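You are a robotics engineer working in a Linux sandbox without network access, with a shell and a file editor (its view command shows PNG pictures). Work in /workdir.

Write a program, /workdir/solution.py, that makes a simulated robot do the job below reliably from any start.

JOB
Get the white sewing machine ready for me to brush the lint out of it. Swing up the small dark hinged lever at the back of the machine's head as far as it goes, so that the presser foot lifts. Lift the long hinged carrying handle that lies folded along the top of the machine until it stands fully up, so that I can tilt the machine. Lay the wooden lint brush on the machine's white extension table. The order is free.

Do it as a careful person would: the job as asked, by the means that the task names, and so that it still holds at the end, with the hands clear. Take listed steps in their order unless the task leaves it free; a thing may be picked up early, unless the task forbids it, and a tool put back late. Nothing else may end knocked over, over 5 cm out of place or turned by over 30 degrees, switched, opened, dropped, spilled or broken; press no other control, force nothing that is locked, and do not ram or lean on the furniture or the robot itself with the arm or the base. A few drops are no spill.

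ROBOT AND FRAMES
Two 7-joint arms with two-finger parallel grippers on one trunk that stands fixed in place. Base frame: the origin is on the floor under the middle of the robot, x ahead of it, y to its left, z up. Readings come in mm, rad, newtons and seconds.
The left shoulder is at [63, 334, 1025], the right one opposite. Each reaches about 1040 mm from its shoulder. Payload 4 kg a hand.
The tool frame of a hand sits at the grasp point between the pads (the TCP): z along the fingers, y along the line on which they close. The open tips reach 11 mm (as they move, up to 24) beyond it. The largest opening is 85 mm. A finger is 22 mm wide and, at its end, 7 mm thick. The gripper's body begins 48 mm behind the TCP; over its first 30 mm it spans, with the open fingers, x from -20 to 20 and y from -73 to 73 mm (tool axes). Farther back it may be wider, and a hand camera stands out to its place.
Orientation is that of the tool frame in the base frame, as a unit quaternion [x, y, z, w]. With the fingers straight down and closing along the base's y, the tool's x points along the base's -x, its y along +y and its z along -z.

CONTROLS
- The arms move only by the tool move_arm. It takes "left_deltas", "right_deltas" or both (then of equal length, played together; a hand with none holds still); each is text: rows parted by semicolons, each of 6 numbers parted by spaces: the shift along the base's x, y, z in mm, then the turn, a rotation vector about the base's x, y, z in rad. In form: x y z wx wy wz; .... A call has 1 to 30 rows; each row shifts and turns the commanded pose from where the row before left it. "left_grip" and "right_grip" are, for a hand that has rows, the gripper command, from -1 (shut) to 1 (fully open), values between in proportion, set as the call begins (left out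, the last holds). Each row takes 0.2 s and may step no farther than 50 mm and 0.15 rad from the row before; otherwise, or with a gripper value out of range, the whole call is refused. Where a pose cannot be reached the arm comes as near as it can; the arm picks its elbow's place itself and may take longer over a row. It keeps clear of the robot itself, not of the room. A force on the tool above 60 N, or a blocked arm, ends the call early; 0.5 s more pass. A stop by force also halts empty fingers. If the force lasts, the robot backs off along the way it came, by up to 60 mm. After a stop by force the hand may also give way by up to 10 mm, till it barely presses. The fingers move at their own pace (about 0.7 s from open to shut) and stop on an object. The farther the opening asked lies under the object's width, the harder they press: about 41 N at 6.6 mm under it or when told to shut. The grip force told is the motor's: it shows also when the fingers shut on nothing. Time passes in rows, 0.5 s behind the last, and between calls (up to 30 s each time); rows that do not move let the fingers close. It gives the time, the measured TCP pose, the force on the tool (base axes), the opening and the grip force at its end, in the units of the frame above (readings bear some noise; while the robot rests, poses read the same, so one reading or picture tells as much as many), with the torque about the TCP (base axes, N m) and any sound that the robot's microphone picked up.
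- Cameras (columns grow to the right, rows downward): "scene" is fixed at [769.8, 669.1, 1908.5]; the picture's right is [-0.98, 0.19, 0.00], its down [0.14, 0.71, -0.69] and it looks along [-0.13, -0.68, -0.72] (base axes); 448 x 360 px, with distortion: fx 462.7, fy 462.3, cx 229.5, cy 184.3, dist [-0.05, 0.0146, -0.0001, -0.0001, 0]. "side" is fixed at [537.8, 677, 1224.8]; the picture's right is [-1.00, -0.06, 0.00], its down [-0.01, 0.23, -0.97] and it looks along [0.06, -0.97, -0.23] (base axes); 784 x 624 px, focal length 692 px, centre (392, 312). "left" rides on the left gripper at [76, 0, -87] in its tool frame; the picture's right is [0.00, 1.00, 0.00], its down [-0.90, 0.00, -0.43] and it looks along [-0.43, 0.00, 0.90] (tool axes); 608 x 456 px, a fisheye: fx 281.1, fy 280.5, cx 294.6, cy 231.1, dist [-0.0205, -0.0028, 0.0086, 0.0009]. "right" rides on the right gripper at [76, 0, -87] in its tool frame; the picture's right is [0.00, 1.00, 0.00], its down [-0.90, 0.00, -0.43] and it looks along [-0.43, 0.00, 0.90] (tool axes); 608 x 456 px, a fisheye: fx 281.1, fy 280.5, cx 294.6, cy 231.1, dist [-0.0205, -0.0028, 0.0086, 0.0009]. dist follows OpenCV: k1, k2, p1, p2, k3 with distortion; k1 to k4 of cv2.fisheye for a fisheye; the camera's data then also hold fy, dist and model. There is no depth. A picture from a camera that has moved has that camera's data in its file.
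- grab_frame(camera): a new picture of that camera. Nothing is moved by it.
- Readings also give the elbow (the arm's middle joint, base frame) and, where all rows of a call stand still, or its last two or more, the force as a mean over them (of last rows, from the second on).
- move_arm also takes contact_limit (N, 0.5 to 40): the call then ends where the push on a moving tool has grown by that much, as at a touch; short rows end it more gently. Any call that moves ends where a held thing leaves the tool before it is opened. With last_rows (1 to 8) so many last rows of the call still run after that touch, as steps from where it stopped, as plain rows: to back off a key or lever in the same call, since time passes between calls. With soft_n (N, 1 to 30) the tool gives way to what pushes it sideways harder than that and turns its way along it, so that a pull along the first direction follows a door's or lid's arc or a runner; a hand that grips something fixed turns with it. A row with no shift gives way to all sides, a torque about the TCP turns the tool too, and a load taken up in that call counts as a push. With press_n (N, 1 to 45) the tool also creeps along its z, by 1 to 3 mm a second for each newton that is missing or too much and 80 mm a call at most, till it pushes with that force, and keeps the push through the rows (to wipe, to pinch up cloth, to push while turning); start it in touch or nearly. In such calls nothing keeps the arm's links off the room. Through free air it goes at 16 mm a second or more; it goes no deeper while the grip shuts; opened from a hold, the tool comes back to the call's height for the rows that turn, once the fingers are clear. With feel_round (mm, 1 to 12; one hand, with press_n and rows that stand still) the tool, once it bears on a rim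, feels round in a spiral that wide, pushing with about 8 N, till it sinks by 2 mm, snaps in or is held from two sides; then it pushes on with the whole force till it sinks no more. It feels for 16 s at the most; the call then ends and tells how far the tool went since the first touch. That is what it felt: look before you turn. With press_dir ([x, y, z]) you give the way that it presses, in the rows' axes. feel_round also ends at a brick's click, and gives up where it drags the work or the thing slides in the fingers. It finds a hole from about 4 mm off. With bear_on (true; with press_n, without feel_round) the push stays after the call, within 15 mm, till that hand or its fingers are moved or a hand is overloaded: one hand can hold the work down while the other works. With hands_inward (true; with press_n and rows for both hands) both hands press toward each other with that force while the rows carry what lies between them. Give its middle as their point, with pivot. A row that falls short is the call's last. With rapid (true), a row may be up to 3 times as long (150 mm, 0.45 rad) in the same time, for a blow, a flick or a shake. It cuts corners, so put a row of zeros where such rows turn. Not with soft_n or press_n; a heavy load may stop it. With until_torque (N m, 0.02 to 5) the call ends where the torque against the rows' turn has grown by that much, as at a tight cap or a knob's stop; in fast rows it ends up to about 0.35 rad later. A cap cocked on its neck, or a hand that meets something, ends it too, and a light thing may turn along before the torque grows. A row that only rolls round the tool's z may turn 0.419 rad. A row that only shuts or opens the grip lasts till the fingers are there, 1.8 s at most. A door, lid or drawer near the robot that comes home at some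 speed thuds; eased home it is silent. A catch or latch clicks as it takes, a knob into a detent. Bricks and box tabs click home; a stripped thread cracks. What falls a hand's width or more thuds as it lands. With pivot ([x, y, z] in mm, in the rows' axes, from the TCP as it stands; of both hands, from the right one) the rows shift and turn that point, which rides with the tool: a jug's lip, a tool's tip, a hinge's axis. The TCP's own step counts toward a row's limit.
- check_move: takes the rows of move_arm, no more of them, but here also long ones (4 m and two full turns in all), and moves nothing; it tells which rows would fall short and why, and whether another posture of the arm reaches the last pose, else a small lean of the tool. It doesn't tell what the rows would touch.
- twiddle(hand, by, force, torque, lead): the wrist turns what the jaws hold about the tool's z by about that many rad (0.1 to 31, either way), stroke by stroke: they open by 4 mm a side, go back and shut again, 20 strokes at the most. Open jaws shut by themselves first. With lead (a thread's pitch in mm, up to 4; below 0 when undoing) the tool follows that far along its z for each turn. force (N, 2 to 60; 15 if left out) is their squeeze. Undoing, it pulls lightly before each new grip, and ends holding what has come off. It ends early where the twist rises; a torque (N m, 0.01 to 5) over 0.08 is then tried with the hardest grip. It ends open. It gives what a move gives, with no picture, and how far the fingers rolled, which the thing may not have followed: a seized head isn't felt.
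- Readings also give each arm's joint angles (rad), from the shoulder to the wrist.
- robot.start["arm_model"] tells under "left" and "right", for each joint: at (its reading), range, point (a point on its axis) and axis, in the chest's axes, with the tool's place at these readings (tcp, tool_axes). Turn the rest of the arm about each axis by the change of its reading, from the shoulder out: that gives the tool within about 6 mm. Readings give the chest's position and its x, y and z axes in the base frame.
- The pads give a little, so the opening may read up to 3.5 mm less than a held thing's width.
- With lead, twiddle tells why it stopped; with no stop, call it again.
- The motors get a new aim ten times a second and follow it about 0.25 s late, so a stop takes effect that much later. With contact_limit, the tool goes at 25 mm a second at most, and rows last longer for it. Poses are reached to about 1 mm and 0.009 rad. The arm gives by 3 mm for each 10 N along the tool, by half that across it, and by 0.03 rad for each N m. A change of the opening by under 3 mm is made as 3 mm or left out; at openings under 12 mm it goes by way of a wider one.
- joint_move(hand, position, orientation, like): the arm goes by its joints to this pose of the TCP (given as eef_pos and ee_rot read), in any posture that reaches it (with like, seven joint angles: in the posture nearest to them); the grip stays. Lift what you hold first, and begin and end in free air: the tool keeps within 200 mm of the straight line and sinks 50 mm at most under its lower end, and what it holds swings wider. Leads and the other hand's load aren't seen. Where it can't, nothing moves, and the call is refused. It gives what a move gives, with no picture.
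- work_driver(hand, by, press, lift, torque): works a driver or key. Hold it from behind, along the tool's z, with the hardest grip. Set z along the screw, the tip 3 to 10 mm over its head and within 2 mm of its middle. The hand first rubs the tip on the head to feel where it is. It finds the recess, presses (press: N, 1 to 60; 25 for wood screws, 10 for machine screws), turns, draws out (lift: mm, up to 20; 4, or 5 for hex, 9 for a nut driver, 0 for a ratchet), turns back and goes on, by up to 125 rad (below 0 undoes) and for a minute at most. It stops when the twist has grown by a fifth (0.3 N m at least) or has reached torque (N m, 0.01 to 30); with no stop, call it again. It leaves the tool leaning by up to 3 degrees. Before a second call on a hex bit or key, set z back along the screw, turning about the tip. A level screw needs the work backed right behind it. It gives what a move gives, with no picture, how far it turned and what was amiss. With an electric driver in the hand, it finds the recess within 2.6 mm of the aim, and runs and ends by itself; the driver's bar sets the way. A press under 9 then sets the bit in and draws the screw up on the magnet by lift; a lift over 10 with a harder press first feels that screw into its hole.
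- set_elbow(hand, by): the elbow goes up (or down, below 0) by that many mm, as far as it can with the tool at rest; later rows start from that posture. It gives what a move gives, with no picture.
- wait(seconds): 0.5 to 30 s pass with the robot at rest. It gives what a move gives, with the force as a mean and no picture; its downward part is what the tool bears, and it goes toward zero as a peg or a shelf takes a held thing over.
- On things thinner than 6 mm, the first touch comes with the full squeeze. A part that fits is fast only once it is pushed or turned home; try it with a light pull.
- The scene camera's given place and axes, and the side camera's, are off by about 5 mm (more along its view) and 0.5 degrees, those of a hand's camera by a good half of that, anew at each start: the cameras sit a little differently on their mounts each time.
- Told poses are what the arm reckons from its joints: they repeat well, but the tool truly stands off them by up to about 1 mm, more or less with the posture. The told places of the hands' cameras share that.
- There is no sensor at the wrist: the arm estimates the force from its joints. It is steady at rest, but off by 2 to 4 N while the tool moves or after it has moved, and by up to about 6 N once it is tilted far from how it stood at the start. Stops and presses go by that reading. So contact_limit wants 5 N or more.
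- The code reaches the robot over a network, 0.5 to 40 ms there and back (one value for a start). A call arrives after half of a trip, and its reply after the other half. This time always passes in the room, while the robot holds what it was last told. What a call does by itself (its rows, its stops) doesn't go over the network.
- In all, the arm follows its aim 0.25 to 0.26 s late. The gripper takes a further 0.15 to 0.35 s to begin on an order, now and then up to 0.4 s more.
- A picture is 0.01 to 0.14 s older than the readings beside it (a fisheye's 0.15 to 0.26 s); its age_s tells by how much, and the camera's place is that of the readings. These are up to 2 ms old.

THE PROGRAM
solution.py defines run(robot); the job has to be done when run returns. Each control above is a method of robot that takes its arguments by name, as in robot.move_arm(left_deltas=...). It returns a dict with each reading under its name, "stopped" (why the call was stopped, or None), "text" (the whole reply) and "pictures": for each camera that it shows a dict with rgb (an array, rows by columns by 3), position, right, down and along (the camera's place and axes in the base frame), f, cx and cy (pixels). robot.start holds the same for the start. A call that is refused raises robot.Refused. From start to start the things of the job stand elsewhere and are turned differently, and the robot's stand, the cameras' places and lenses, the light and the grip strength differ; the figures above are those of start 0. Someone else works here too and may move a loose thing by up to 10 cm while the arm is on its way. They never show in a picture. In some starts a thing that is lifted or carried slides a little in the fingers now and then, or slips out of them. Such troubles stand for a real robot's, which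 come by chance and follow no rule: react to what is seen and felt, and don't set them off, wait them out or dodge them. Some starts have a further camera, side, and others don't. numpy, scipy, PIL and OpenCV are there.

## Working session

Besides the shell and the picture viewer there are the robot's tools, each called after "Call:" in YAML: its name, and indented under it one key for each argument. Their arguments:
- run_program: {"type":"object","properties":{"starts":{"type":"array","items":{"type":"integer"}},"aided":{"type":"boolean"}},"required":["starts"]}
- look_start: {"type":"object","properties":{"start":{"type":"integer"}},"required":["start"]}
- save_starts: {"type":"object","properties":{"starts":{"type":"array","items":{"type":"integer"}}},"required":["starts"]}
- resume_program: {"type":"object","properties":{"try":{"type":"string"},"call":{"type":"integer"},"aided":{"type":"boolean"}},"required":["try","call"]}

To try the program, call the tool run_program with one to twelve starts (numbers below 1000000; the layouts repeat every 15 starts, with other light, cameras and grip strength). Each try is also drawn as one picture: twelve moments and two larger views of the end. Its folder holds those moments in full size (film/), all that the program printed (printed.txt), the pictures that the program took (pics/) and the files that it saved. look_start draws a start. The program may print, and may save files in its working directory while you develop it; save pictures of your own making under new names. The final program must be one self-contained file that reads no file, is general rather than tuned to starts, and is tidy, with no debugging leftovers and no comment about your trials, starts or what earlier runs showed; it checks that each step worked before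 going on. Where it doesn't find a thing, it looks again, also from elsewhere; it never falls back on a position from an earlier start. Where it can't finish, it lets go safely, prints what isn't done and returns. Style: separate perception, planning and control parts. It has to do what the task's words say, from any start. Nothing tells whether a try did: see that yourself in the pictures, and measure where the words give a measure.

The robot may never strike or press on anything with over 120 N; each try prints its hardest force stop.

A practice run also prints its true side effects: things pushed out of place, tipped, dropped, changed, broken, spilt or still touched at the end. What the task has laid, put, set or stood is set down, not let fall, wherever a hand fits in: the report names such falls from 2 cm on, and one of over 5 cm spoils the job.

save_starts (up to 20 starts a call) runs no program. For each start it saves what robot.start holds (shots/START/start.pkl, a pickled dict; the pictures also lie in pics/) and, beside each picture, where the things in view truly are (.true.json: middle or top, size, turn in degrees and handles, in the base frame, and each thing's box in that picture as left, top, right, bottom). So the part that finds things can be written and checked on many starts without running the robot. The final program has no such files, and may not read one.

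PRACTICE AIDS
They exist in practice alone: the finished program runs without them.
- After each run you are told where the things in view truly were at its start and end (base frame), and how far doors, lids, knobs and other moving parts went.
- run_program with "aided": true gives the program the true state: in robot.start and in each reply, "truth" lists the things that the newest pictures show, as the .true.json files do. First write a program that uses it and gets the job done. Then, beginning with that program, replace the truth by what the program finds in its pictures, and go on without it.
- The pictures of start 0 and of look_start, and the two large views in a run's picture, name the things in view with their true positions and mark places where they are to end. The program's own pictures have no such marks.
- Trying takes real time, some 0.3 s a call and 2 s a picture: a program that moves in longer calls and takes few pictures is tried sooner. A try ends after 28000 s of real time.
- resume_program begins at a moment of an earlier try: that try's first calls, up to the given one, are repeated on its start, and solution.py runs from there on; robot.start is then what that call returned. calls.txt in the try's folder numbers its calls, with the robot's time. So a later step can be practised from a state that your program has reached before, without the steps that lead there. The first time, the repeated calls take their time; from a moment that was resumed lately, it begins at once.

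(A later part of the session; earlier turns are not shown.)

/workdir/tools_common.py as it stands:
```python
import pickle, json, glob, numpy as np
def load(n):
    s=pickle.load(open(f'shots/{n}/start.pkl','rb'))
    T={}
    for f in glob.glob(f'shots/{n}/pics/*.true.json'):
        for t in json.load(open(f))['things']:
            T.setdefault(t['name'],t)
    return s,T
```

View /workdir/v/m_scene.jpg

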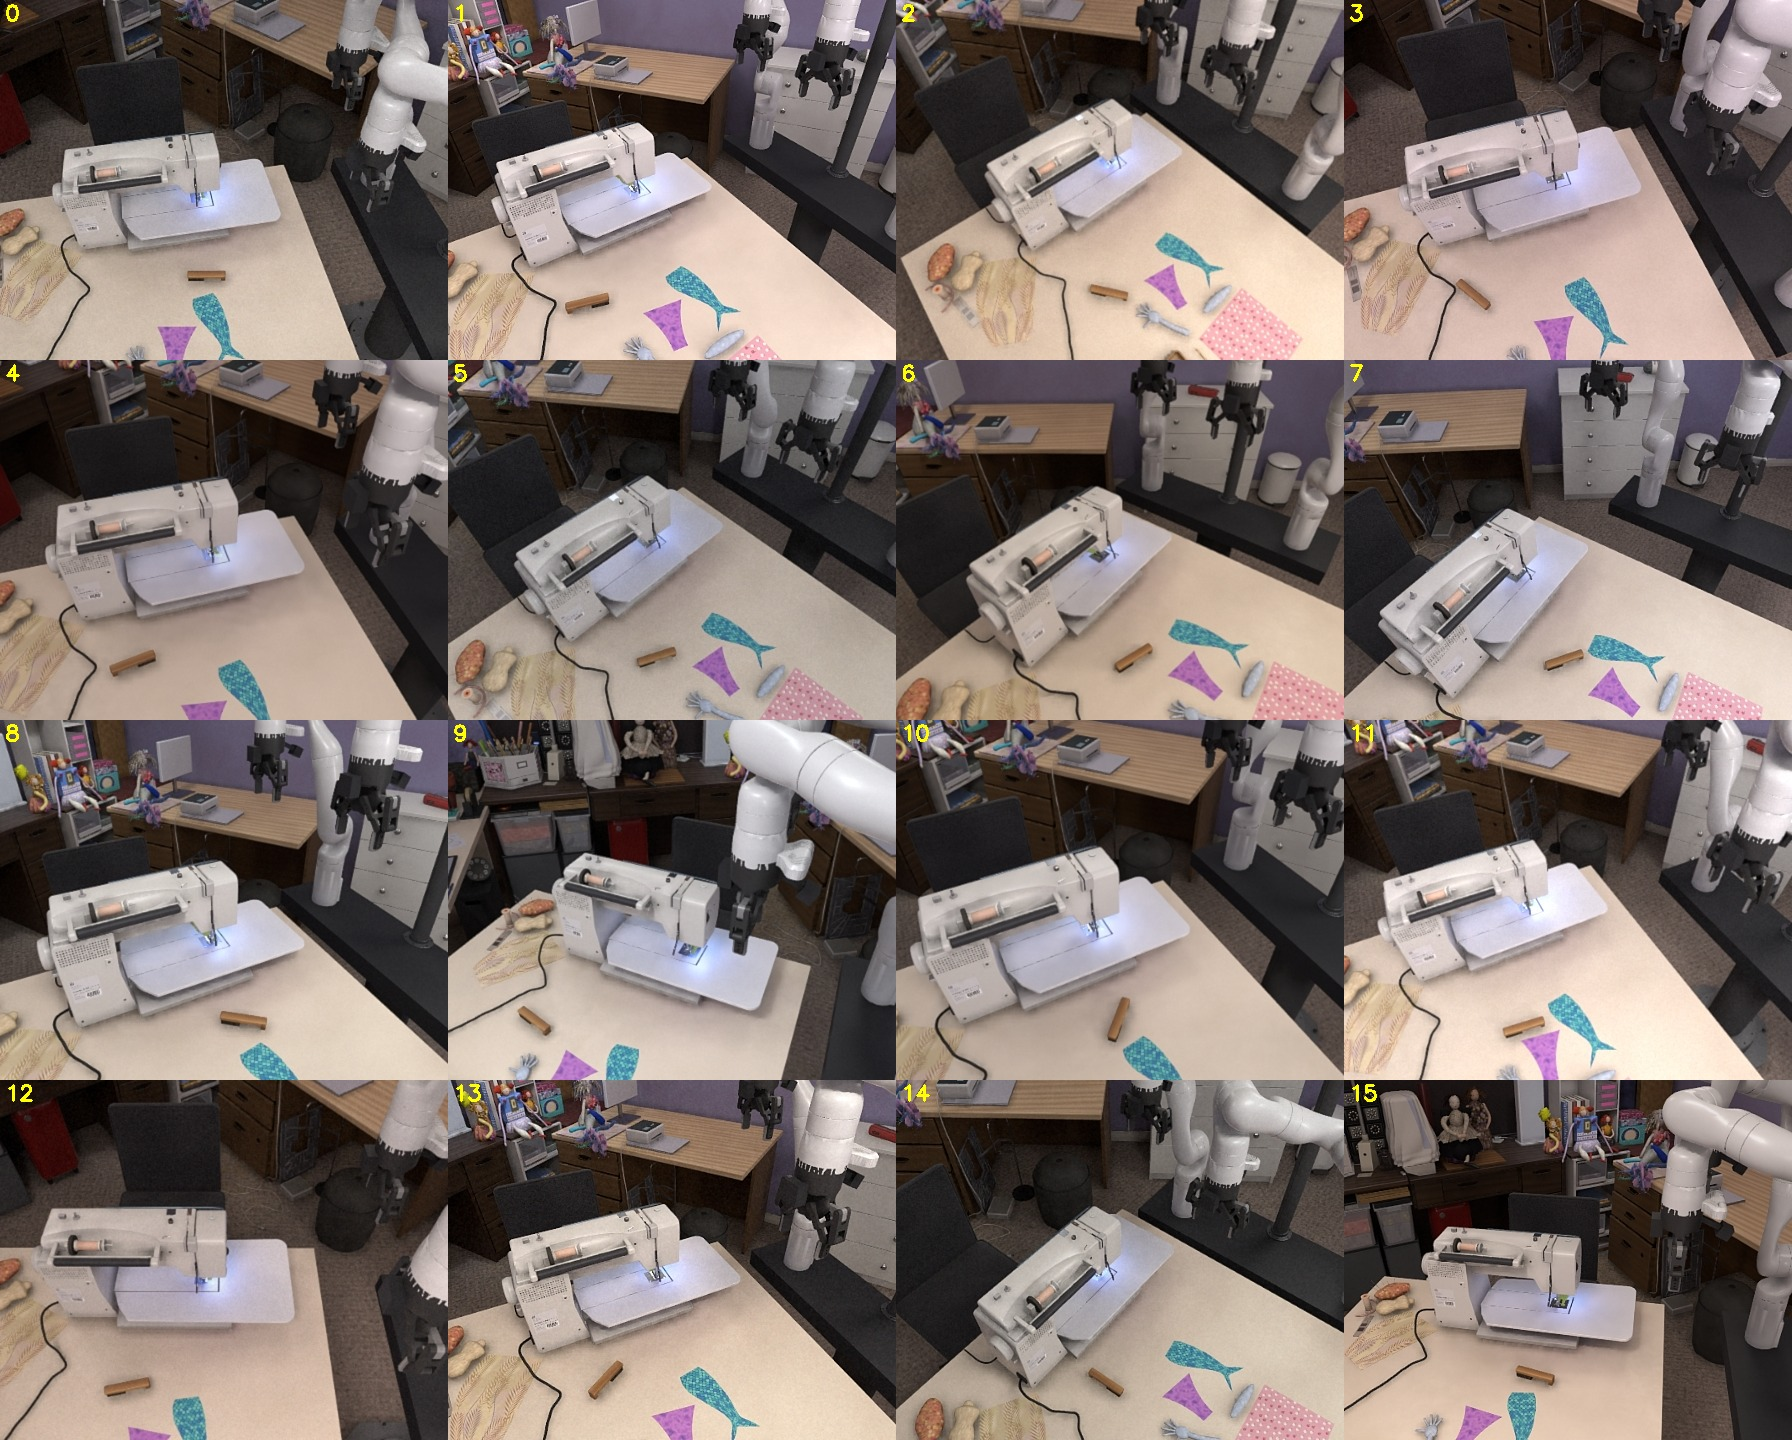

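View /workdir/v/m_left.jpg

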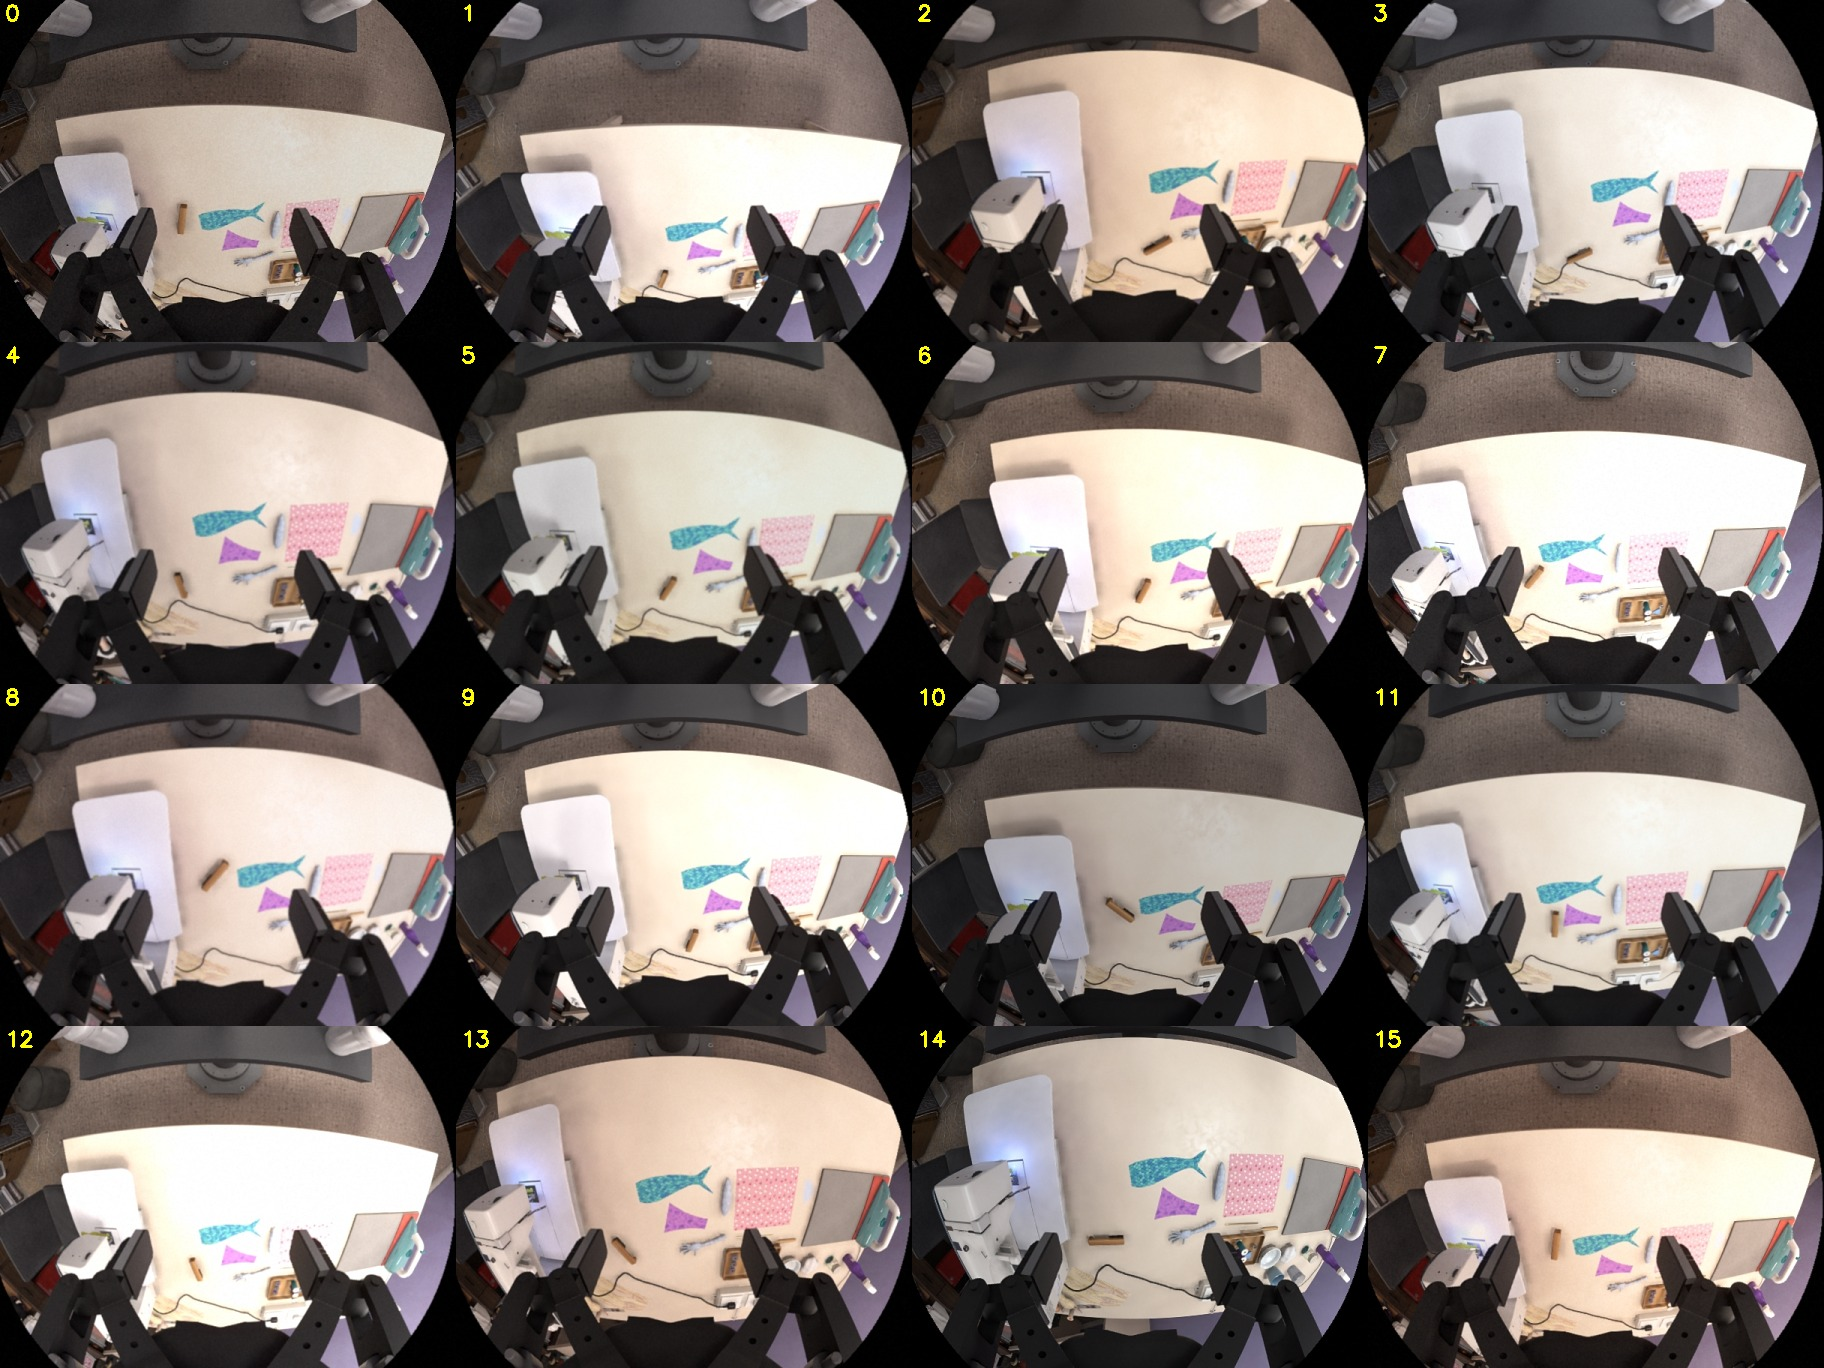

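```bash
cd /workdir; cat >> tools_common.py <<'E'
def project(p, P):
    P=np.atleast_2d(np.asarray(P,float))-np.asarray(p['position'])
    x=P@np.asarray(p['right']); y=P@np.asarray(p['down']); z=P@np.asarray(p['along'])
    fx=p['f']; fy=p.get('fy',fx); m=p.get('model')
    if m=='fisheye':
        r=np.hypot(x,y); th=np.arctan2(r,z); k=p['dist']
        td=th*(1+k[0]*th**2+k[1]*th**4+k[2]*th**6+k[3]*th**8)
        s=td/np.maximum(r,1e-9); a,b=x*s,y*s
    else:
        a,b=x/z,y/z
        if m=='radial':
            k1,k2,p1,p2,k3=p['dist']; r2=a*a+b*b; g=1+k1*r2+k2*r2*r2+k3*r2**3
            a,b=a*g+2*p1*a*b+p2*(r2+2*a*a), b*g+p1*(r2+2*b*b)+2*p2*a*b
    return np.stack([fx*a+p['cx'],fy*b+p['cy']],1)
E
python3 -c "
from tools_common import *
import cv2
ims=[]
for n in [0,15,19,10,4,8]:
    s,T=load(n)
    p=s['pictures']['side']
    c=np.array(T['carrying handle']['pivot'])+[-90,0,-80]
    u,v=project(p,c)[0]
    d=np.linalg.norm(c-p['position']); h=p['f']/d*250
    M=np.array([[2*h/800,0,u-h],[0,2*h/800,v-h*.65]])
    ims.append(cv2.warpAffine(p['rgb'][:,:,::-1],M,(800,520),flags=cv2.INTER_CUBIC|cv2.WARP_INVERSE_MAP))
cv2.imwrite('v/a.jpg',np.vstack([np.hstack(ims[i:i+2]) for i in (0,2,4)]),[1,92])
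"
```

```text
(no output)
```

View /workdir/v/a.jpg

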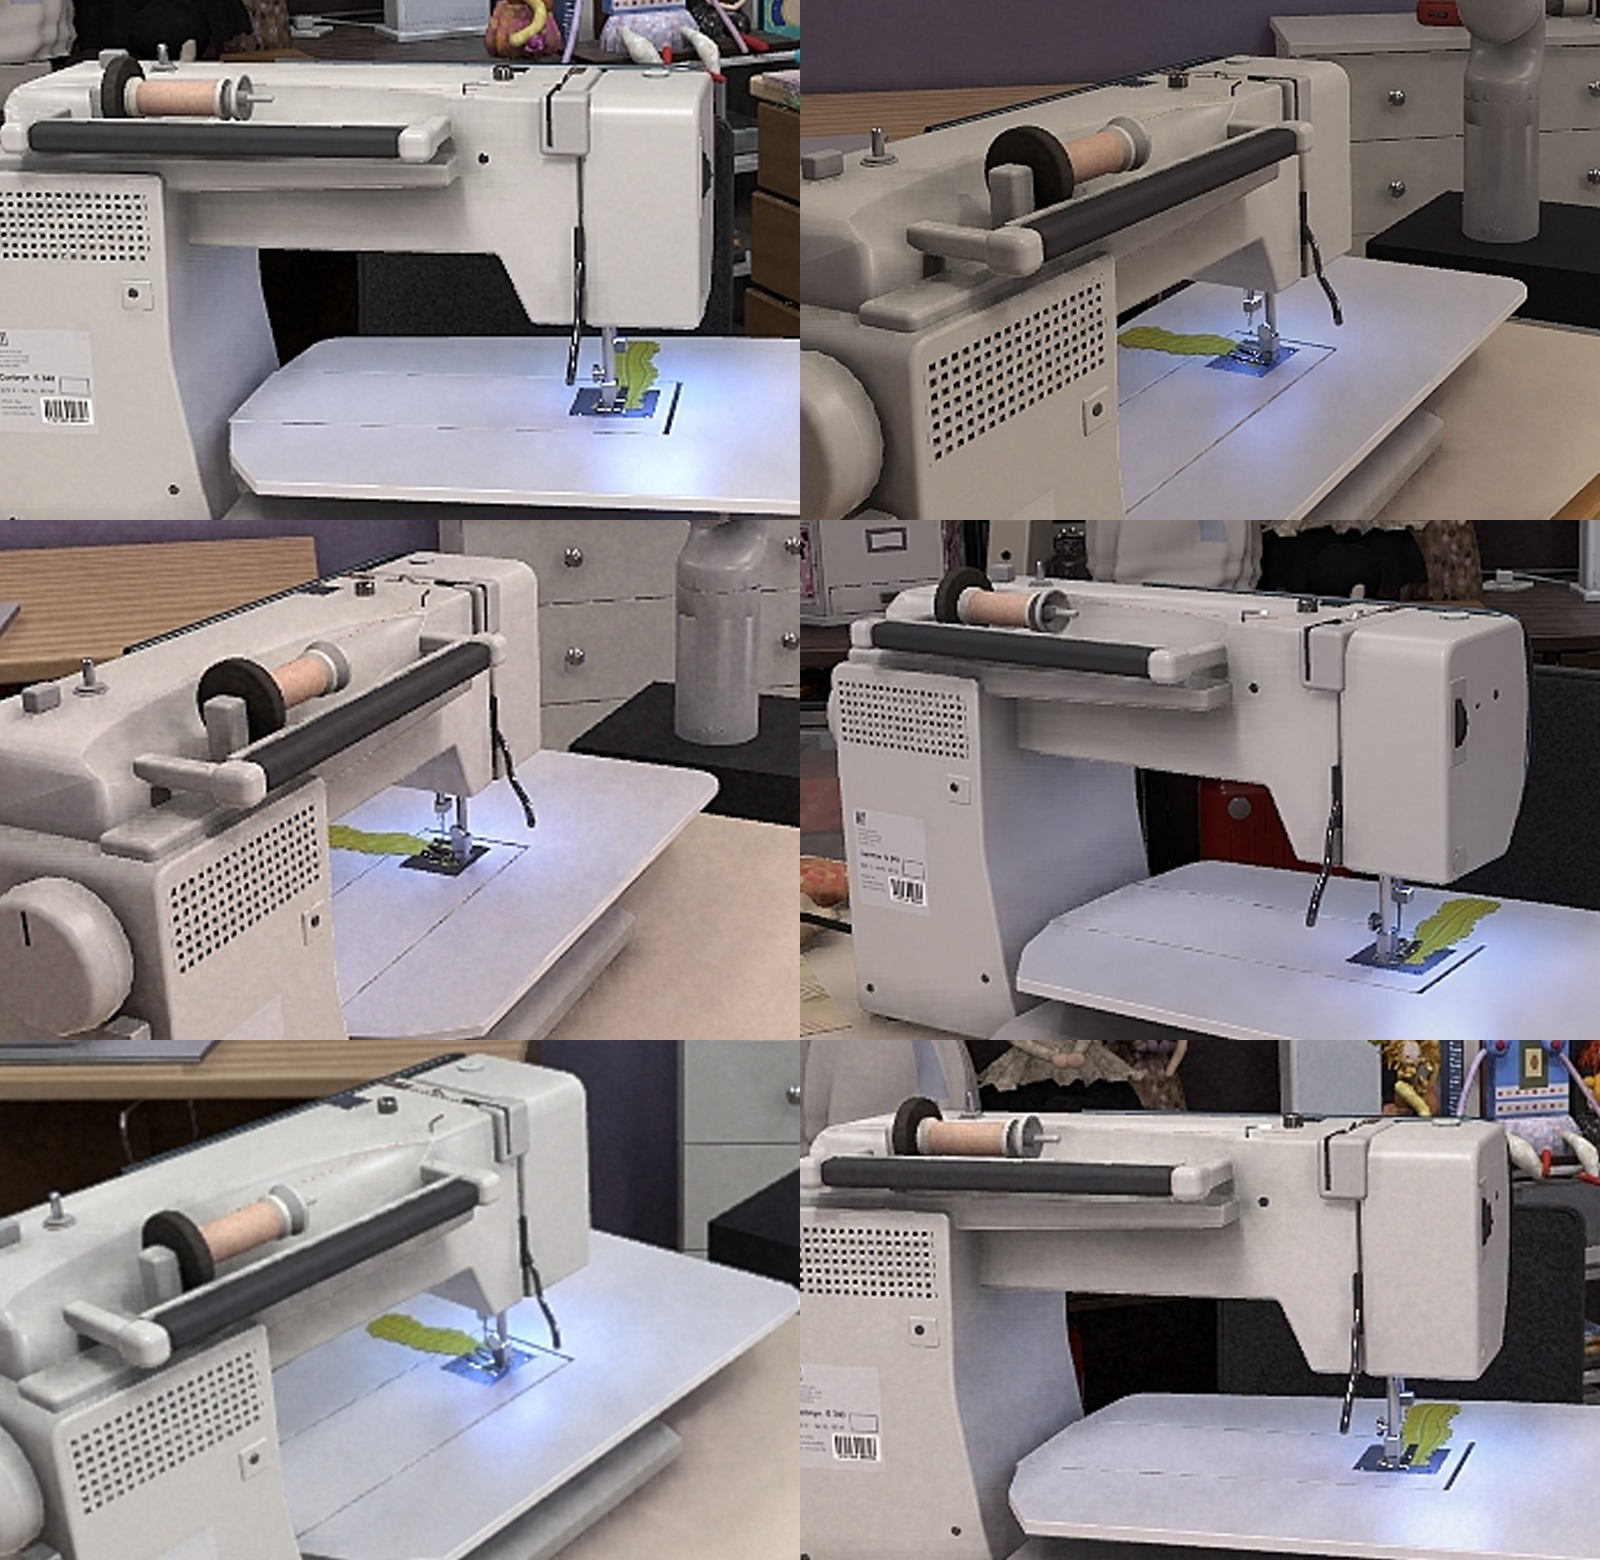

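```bash
cd /workdir; mkdir -p dev; cat > dev/base.py <<'E'
import numpy as np, cv2, pickle
from scipy.spatial.transform import Rotation as Rot
np.set_printoptions(precision=2, suppress=True, linewidth=160)
UP=np.array([0,0,1.])
def unit(v):
    v=np.asarray(v,float); return v/np.linalg.norm(v)
def turn(axis,a):
    x,y,z=axis; K=np.array([[0,-z,y],[z,0,-x],[-y,x,0.]])
    return np.eye(3)+np.sin(a)*K+(1-np.cos(a))*(K@K)
def aim(az,down,roll=0):
    az,down,roll=np.radians([az,down,roll])
    z=np.array([np.cos(az)*np.cos(down),np.sin(az)*np.cos(down),-np.sin(down)])
    y=np.array([np.sin(az),-np.cos(az),0]); x=np.cross(y,z)
    return turn(z,roll)@np.column_stack([x,y,z])
class Arm:
    def __init__(s,start,hand):
        m=start['arm_model'][hand]; C=np.array(start['chest axes']).T; o=np.array(start['chest position'])
        s.at=np.array(m['at']); s.lo,s.hi=np.array(m['range']).T
        s.pts=np.array(m['point'])@C.T+o; s.ax=np.array([unit(C@a) for a in m['axis']])
        s.tcp=C@m['tcp']+o; s.R=Rot.from_matrix(C@np.array(m['tool_axes']).T).as_matrix()
    def fk(s,q):
        R=np.eye(3); t=np.zeros(3); P=[];A=[]
        for p,a,d in zip(s.pts,s.ax,q-s.at):
            P.append(R@p+t); A.append(R@a)
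            Ri=turn(a,d); t=R@(p-Ri@p)+t; R=R@Ri
        return R@s.tcp+t,R@s.R,np.array(P),np.array(A)
    def ik(s,p,R,q,it=60):
        q=np.array(q,float)
        for i in range(it):
            p0,R0,P,A=s.fk(q)
            e=np.r_[(p-p0)/300,Rot.from_matrix(R@R0.T).as_rotvec()]
            J=np.vstack([np.cross(A,p0-P).T/300,A.T])
            Ji=J.T@np.linalg.inv(J@J.T+1e-3*np.eye(6))
            n=np.zeros(7); n[2]=-q[2]*.5
            dq=Ji@e+(n-Ji@(J@n))
            dq*=min(1,.4/np.abs(dq).max()); q=np.clip(q+dq,s.lo+.03,s.hi-.03)
            if np.abs(dq).max()<2e-3: break
        return q,np.linalg.norm(e)
    def solve(s,p,R,q0):
        best=None
        for q5,q6 in [(0,1),(0,-1),(1.2,1),(-1.2,1),(1.2,-1),(-1.2,-1)]:
            q,e=s.ik(p,R,[q0[0]*.5,.7,0,1.3,q5,q6,0])
            c=e*100+np.abs(q[[4,6]]).sum()*.3+np.abs(q-q0).sum()*.1
            if best is None or c<best[0]: best=(c,q,e)
        return best[1],best[2]
class Bot:
    def __init__(s,robot,start=None):
        s.r=robot; s.last=robot.start; s.arms={h:Arm(start or robot.start,h) for h in('left','right')}; s.shots=[]
    def pose(s,h): return np.array(s.last[h+'_eef_pos']),Rot.from_quat(s.last[h+'_ee_rot']).as_matrix()
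    def q(s,h): return np.array(s.last[h+'_joint angles'])
    def jm(s,h,p,R):
        q,e=s.arms[h].solve(np.array(p,float),R,s.q(h))
        try:
            s.last=s.r.joint_move(hand=h,position=[float(v) for v in p],orientation=Rot.from_matrix(R).as_quat().tolist(),like=q.tolist())
        except s.r.Refused as x:
            print('refused',x); return False
        print('jm',h,np.array(p),'want',q,round(e,3),'got',s.q(h),s.last['stopped'],s.last['time']); return True
    def rows(s,h,poses,step=25,ang=.1):
        p,R=s.pose(h); rows=[]
        for p1,R1 in poses:
            d=np.array(p1)-p; w=Rot.from_matrix(R1@R.T).as_rotvec()
            n=int(max(1,np.ceil(np.linalg.norm(d)/step),np.ceil(np.linalg.norm(w)/ang)))
            rows+=[np.r_[d,w]/n]*n; p,R=np.array(p1),R1
        return rows
    def go(s,h,poses,step=25,grip=None,**kw):
        rows=s.rows(h,poses,step)
        for i in range(0,len(rows),30):
            a={h+'_deltas':'; '.join(' '.join('%.5f'%v for v in r) for r in rows[i:i+30])}
            if grip is not None: a[h+'_grip']=grip
            s.last=s.r.move_arm(**a,**kw)
            if s.last['stopped']: break
        l=s.last
        print('go',h,s.pose(h)[0],'err',s.pose(h)[0]-poses[-1][0],'F',l[h+'_ft_force'],'w',l[h+'_width'],'q',s.q(h),l['stopped'],l['time'])
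        return l
    def look(s,c):
        r=s.r.grab_frame(camera=c); p=r['pictures'][c]; s.shots.append(dict(p,cam=c,truth=r.get('truth'),read={k:v for k,v in s.last.items() if k not in('pictures','truth')})); return r
    def save(s): pickle.dump(s.shots,open('shots.pkl','wb'))
def truth(r): 
    t=r['truth']
    if isinstance(t,dict): t=t['things']
    return {x['name']:x for x in t}
E
cat > dev/e1.py <<'E'
def run(robot):
    b=Bot(robot); T=truth(robot.start); print(list(T))
    L=np.array(T['presser foot lever']['pivot']); H=np.array(T['carrying handle']['pivot']); B=np.array(T['lint brush']['centre'])
    h='left'
    b.jm('right',[300,-520,1230],b.pose('right')[1])
    b.jm(h,[560,100,1150],aim(-40,40))
    r=b.look(h); print(r.keys()); print(r['text'][:1500])
    for tgt,az,dn,d in [(L+[90,0,0],-70,10,200),(L+[0,10,-30],-90,10,100),(L+[0,10,-30],-60,5,100),(L+[0,20,-30],-30,5,110),(L+[0,30,-30],-8,5,190),(H+[-110,55,0],-5,-15,220),(H+[-110,55,0],-25,-20,90),(H+[-80,50,0],-60,-20,90),(H+[-80,50,0],-50,30,120),(L+[-60,0,60],-50,65,140),(L+[-60,130,60],-50,65,140)]:
        R=aim(az,dn); b.jm(h,tgt-R[:,2]*d,R); b.look(h)
    for az,dn,d in [(-11,90,150),(-11,65,70),(-80,35,70)]:
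        R=aim(az,dn); r=b.go(h,[(B-R[:,2]*d,R)]); b.look(h)
    print(r.keys(), list(r['pictures'])); print(r['text'][:1200])
    r=robot.check_move(left_deltas='0 0 100 0 0 0; 600 0 0 0 0 0'); print(r.keys()); print(r['text'])
    r=robot.check_move(left_deltas='0 0 100 0 0 0'); print(r['text'])
    b.save()
E
cat dev/base.py dev/e1.py > solution.py
```

```text
(no output)
```

Call:
run_program:
  starts: [0]
  aided: true

```text
start 0: the program ran to its end; ended at 59 s after 33 calls; force stops 0; side effects: sewing machine was pushed out of place; top spool was pushed out of place; hook bobbin was pushed out of place; spool cap was pushed out of place; body piece was pushed out of place; body piece was pushed out of place; picture: runs/002_start0/film.png
truly, at the start (base frame, mm): presser foot lever middle [694.0, -226.0, 904.0], turned to 0.5 degrees (shut 0.0, open 60.0); carrying handle middle [892.0, -203.0, 1022.0], turned to -0.0 degrees (shut 0.0, open 88.0); lint brush middle [698.0, -43.0, 763.0], turned -11.0 degrees; extension table top top [550.0, -290.0, 830.0], turned 180.0 degrees; foot pressure wheel middle [637.0, -252.0, 993.0], turned to 0.0 degrees (shut 0.0, open 90.0); start-stop key middle [655.0, -315.0, 1041.0], slid to -0.0 (shut 0.0, open 2.0)
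truly, at the end (base frame, mm): presser foot lever middle [760.0, -219.0, 904.0], turned to 0.6 degrees (shut 0.0, open 60.0); carrying handle middle [958.0, -205.0, 1022.0], turned to -0.0 degrees (shut 0.0, open 88.0); lint brush middle [698.0, -43.0, 763.0], turned -11.0 degrees; extension table top top [606.0, -279.0, 830.0], turned 178.0 degrees; teal tail piece middle [694.0, 113.0, 750.0], its own corners [[722.0, 225.0, 750.0], [639.0, 213.0, 750.0], [688.0, 8.0, 750.0], [746.0, 16.0, 750.0]], 100% lying open; purple fin piece middle [810.0, 150.0, 750.0], its own corners [[838.0, 206.0, 750.0], [803.0, 212.0, 750.0], [747.0, 100.0, 750.0], [852.0, 81.0, 750.0]], 100% lying open; stuffed doll arm middle [731.0, 259.0, 761.0]; wired doll hand middle [899.0, 204.0, 758.0], turned -160.0 degrees; presser foot middle [745.0, -269.0, 860.0], slid to 0.1 (shut 0.0, open 9.0); extension table middle [738.0, -284.0, 790.0], turned 178.0 degrees; presser foot sole middle [745.0, -282.0, 832.0], slid to 1.8 (shut 0.0, open 2.0); needle bar middle [743.0, -285.0, 880.0], slid to 0.4 (shut 0.0, open 27.0); foot pressure wheel middle [701.0, -243.0, 993.0], turned to 0.0 degrees (shut 0.0, open 90.0); upper mermaid body piece middle [738.0, -336.0, 831.0], its own corners [[756.0, -275.0, 830.0], [728.0, -277.0, 836.0], [721.0, -392.0, 831.0], [759.0, -381.0, 831.0]], 100% lying open; lower mermaid body piece middle [739.0, -336.0, 830.0], its own corners [[758.0, -275.0, 830.0], [726.0, -275.0, 830.0], [722.0, -392.0, 830.0], [760.0, -382.0, 830.0]], 100% lying open; pink cotton square middle [740.0, 390.0, 750.0], its own corners [[833.0, 496.0, 750.0], [633.0, 483.0, 750.0], [647.0, 283.0, 750.0], [847.0, 297.0, 750.0]], 100% lying open
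truly, parts that move: presser foot lever turns from 0 (shut) to 60 (open) degrees: 0.5 at the start, 0.5 to 0.6 on the way, 0.6 at the end; carrying handle turns from 0 (shut) to 88 (open) degrees: -0 at the start, -0 to -0 on the way, -0 at the end; foot pressure wheel turns from 0 (shut) to 90 (open) degrees: 0 at the start, 0 to 0 on the way, 0 at the end; start-stop key slides from 0 (shut) to 2 (open) mm: -0 at the start, -0 to -0 on the way, -0 at the end; presser foot slides from 0 (shut) to 9 (open) mm: 0.1 at the start, 0.1 to 0.1 on the way, 0.1 at the end; thread tension knob turns from 0 (shut) to 120 (open) degrees: 60 at the start, 60 to 60 on the way, 60 at the end; needle bar slides from 0 (shut) to 27 (open) mm: 0 at the start, 0 to 0.4 on the way, 0.4 at the end; presser foot sole slides from 0 (shut) to 2 (open) mm: 1.8 at the start, 1.8 to 1.8 on the way, 1.8 at the end
.29  1.03  0.02  1.67 -1.22 -1.3   0.41] None 38.7
refused it found no way there; nothing moved
refused it found no way there; nothing moved
refused it found no way there; nothing moved
jm left [ 743.2  -120.39 1082.  ] want [ 0.44  0.7  -0.01  1.22 -1.07  0.42  1.26] 0.0 got [ 0.42  0.7  -0.05  1.22 -1.01  0.41  1.21] None 44.5
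jm left [ 594.97 -198.68 1131.88] want [ 0.76  0.94 -0.01  0.16 -0.04  1.6   0.1 ] 0.0 got [ 0.77  0.94  0.13  0.17 -0.17  1.6   0.12] None 48.7
jm left [ 594.97  -68.68 1131.88] want [ 0.58  0.57 -0.01  0.89 -0.12  1.26  0.3 ] 0.0 got [ 0.59  0.58  0.01  0.88 -0.13  1.27  0.3 ] None 51.2
go left [677.5 -46.7 953.2] err [-20.5  -3.7  40.2] F [0.8, 0.3, 0.4] w 85.2 q [ 0.55  1.23  0.15  0.02 -0.16  1.8  -0.23] None 54.0
go left [668.9 -37.  827.4] err [-0.06  0.36  0.96] F [3.1, -0.6, 1.0] w 85.2 q [ 0.76  0.91  0.28  1.28 -0.08  0.56 -0.38] None 56.3
go left [689.5  12.9 802.9] err [ 1.46 -0.57 -0.25] F [1.1, -2.3, 0.6] w 85.2 q [-0.37  1.47 -1.21  1.27  0.45  0.57  1.16] None 59.5
dict_keys(['stopped', 'text', 'time', 'left_eef_pos', 'left_ee_rot', 'left_ft_force', 'left_wrist_torque', 'left_width', 'left_grasp_force', 'left_joint angles', 'left_elbow', 'right_eef_pos', 'right_ee_rot', 'right_ft_force', 'right_wrist_torque', 'right_width', 'right_grasp_force', 'right_joint angles', 'right_elbow', "left joints allow a turn about the tool's z of", 'chest position', 'chest axes', 'truth', 'pictures']) []
time: 59.5
left_eef_pos: [689.5, 12.9, 802.9]
left_ee_rot: [0.679, -0.572, 0.354, 0.294]
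left_ft_force: [1.1, -2.3, 0.6]
left_wrist_torque: [0.2, 0.08, -0.26]
left_width: 85.2
left_grasp_force: 0.1
left_joint angles: [-0.367, 1.473, -1.206, 1.267, 0.452, 0.569, 1.164]
left_elbow: [447.0, 489.0, 1072.1]
right_eef_pos: [300.0, -520.2, 1230.3]
right_ee_rot: [0.0, 1.0, 0.003, 0.003]
right_ft_force: [0.0, 1.0, 0.2]
right_wrist_torque: [0.03, 0.17, 0.25]
right_width: 85.2
right_grasp_force: 0.0
right_joint angles: [0.974, 0.089, 1.848, 1.281, 3.044, -1.885, 0.845]
right_elbow: [95.0, -302.0, 1443.0]
left joints allow a turn about the tool's z of: [2.269, -5.236]
chest position: [0.0, -0.2, 1024.7]
chest axes: [[1.0, 0.0001, -0.0001], [-0.0001, 1.0, 0.0], [0.0001, 0.0, 1.0]]
dict_keys(['stopped', 'text', 'left hand would fall short', 'truth', 'pictures'])
left hand would fall short: row 2 (row 2: joint 4 at its end (1 is at the shoulder); short by 452.0 mm and 0.0 rad; no clear posture reaches the last pose from here)
every row is in reach
```

```bash
cd /workdir; ls runs/002_start0 runs/002_start0/pics | head -50; grep -E "^(jm|refused|go)" runs/002_start0/printed.txt | head -12; cat runs/002_start0/calls.txt | cut -c1-100 | head -8
```

```text
runs/002_start0:
calls.txt
film
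film.png
pics
printed.txt
shots.pkl
solution.py

runs/002_start0/pics:
000_left.json
000_left.png
000_right.json
000_right.png
000_scene.json
000_scene.png
000_side.json
000_side.png
005_left.json
005_left.png
008_left.json
008_left.png
010_left.json
010_left.png
013_left.json
013_left.png
015_left.json
015_left.png
018_left.json
018_left.png
020_left.json
020_left.png
022_left.json
022_left.png
024_left.json
024_left.png
027_left.json
027_left.png
029_left.json
029_left.png
032_left.json
032_left.png
034_left.json
034_left.png
037_left.json
037_left.png
039_left.json
039_left.png
jm right [ 300 -520 1230] want [-0.67  0.02  0.    1.25  3.02 -1.88  0.67] 0.162 got [ 0.98  0.09  1.84  1.28  3.05 -1.88  0.84] None 14.9
jm left [ 560  100 1150] want [ 0.24  0.07  0.01  1.81 -0.7   0.56  0.94] 0.0 got [ 0.32  0.07  0.09  1.82 -0.72  0.56  0.95] None 20.1
jm left [715.64 -58.92 979.73] want [ 0.18  0.97  0.    1.42  1.29 -1.09 -0.73] 0.0 got [ 0.17  0.96 -0.02  1.43  1.29 -1.07 -0.71] None 26.5
jm left [ 693.   -135.52  932.36] want [ 0.25  1.23  0.    0.96  1.57 -1.27 -0.98] 0.0 got [ 0.26  1.23  0.02  0.96  1.56 -1.28 -0.98] None 28.4
jm left [ 643.19 -147.73  923.72] want [ 0.45  1.03 -0.    1.73  0.65 -1.17 -0.23] 0.0 got [ 0.43  1.03 -0.03  1.73  0.66 -1.16 -0.22] None 31.8
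jm left [ 598.1  -169.21  924.59] want [ 0.91  0.99  0.01  1.87 -0.4  -1.23  0.1 ] 0.0 got [ 0.9   1.    0.    1.87 -0.4  -1.23  0.1 ] None 35.6
jm left [ 505.57 -187.66  931.56] want [ 1.28  1.03  0.    1.67 -1.22 -1.31  0.41] 0.0 got [ 1.29  1.03  0.02  1.67 -1.22 -1.3   0.41] None 38.7
refused it found no way there; nothing moved
refused it found no way there; nothing moved
refused it found no way there; nothing moved
jm left [ 743.2  -120.39 1082.  ] want [ 0.44  0.7  -0.01  1.22 -1.07  0.42  1.26] 0.0 got [ 0.42  0.7  -0.05  1.22 -1.01  0.41  1.21] None 44.5
jm left [ 594.97 -198.68 1131.88] want [ 0.76  0.94 -0.01  0.16 -0.04  1.6   0.1 ] 0.0 got [ 0.77  0.94  0.13  0.17 -0.17  1.6   0.12] None 48.7
1 14.9 s joint_move
2 20.1 s joint_move
3 20.1 s grab_frame
4 26.5 s joint_move
5 26.5 s grab_frame
6 28.4 s joint_move
7 28.4 s grab_frame
8 31.8 s joint_move
```

View /workdir/runs/002_start0/film.png

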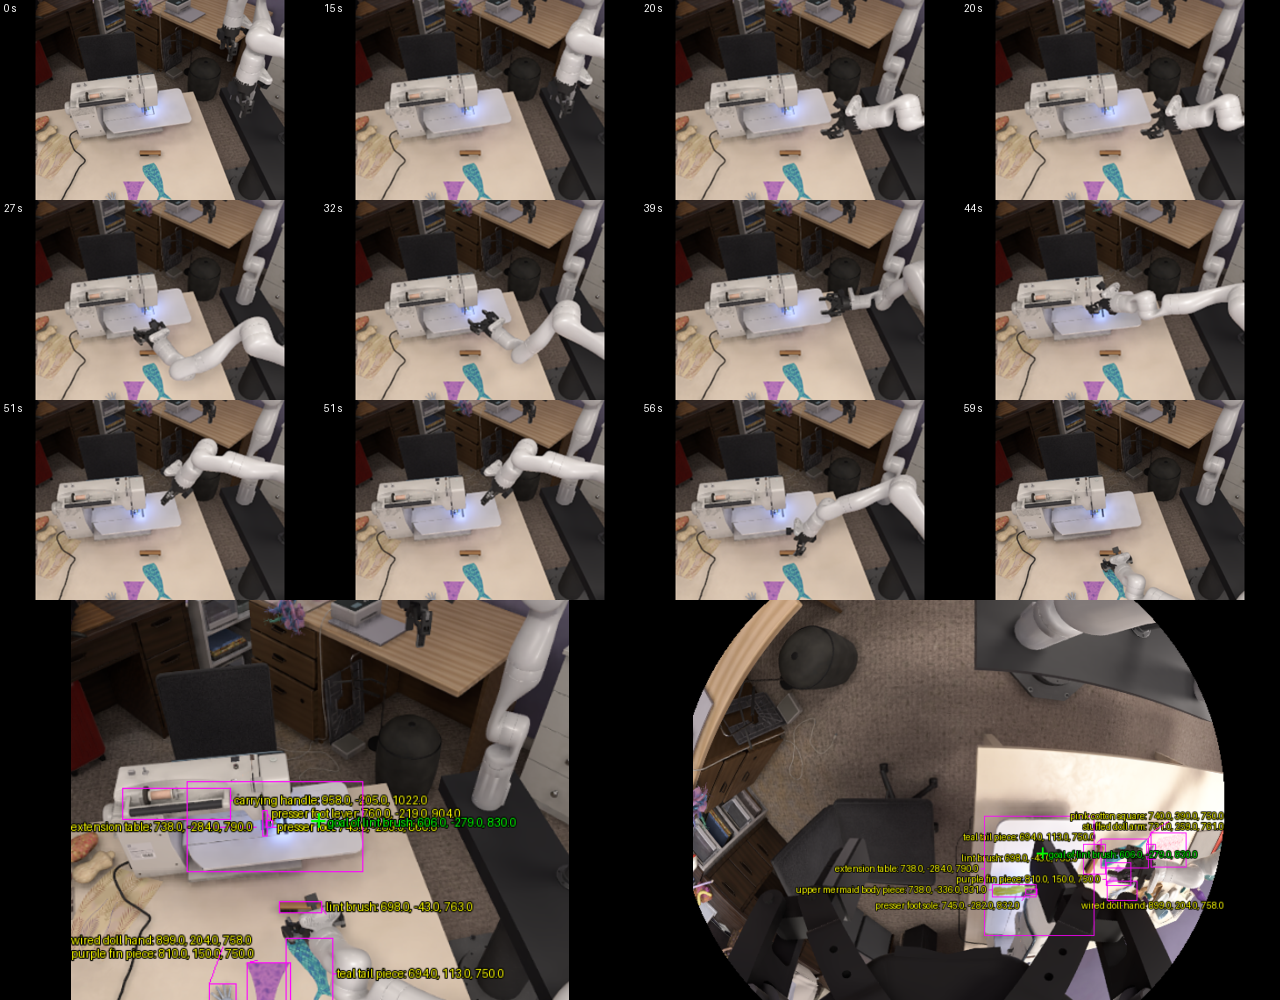

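```bash
cd /workdir; cat >> tools_common.py <<'E'
import cv2
def montage(ims,fn,nm=3,sc=1):
    ims=[cv2.resize(np.ascontiguousarray(i),None,fx=sc,fy=sc,interpolation=cv2.INTER_AREA if sc<1 else cv2.INTER_CUBIC) for i in ims]
    for k,i in enumerate(ims): cv2.putText(i,str(k),(5,20),0,0.7,(255,255,0),2)
    while len(ims)%nm: ims.append(ims[0]*0)
    cv2.imwrite(fn,np.vstack([np.hstack(ims[i:i+nm]) for i in range(0,len(ims),nm)])[:,:,::-1],[1,92])
def ray(p,uv):
    uv=np.atleast_2d(np.asarray(uv,float)); a=(uv[:,0]-p['cx'])/p['f']; b=(uv[:,1]-p['cy'])/p.get('fy',p['f']); m=p.get('model')
    if m=='fisheye':
        td=np.hypot(a,b); th=td.copy(); k=p['dist']
        for _ in range(20): th=td/(1+k[0]*th**2+k[1]*th**4+k[2]*th**6+k[3]*th**8)
        s=np.sin(th)/np.maximum(td,1e-9); v=np.stack([a*s,b*s,np.cos(th)],1)
    else:
        x,y=a,b
        if m=='radial':
            k1,k2,p1,p2,k3=p['dist']
            for _ in range(10):
                r2=x*x+y*y; g=1+k1*r2+k2*r2*r2+k3*r2**3; x,y=a/g,b/g
        v=np.stack([x,y,np.ones_like(x)],1); v/=np.linalg.norm(v,axis=1)[:,None]
    return v@np.array([p['right'],p['down'],p['along']])
np.set_printoptions(precision=1, suppress=True, linewidth=160)
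E
python3 -c "
from tools_common import *
S=pickle.load(open('runs/002_start0/shots.pkl','rb'))
montage([S[i]['rgb'] for i in [0,1,2,3,4,5,9,10,12,13,14,11]],'v/a.jpg')
"
```

```text
(no output)
```

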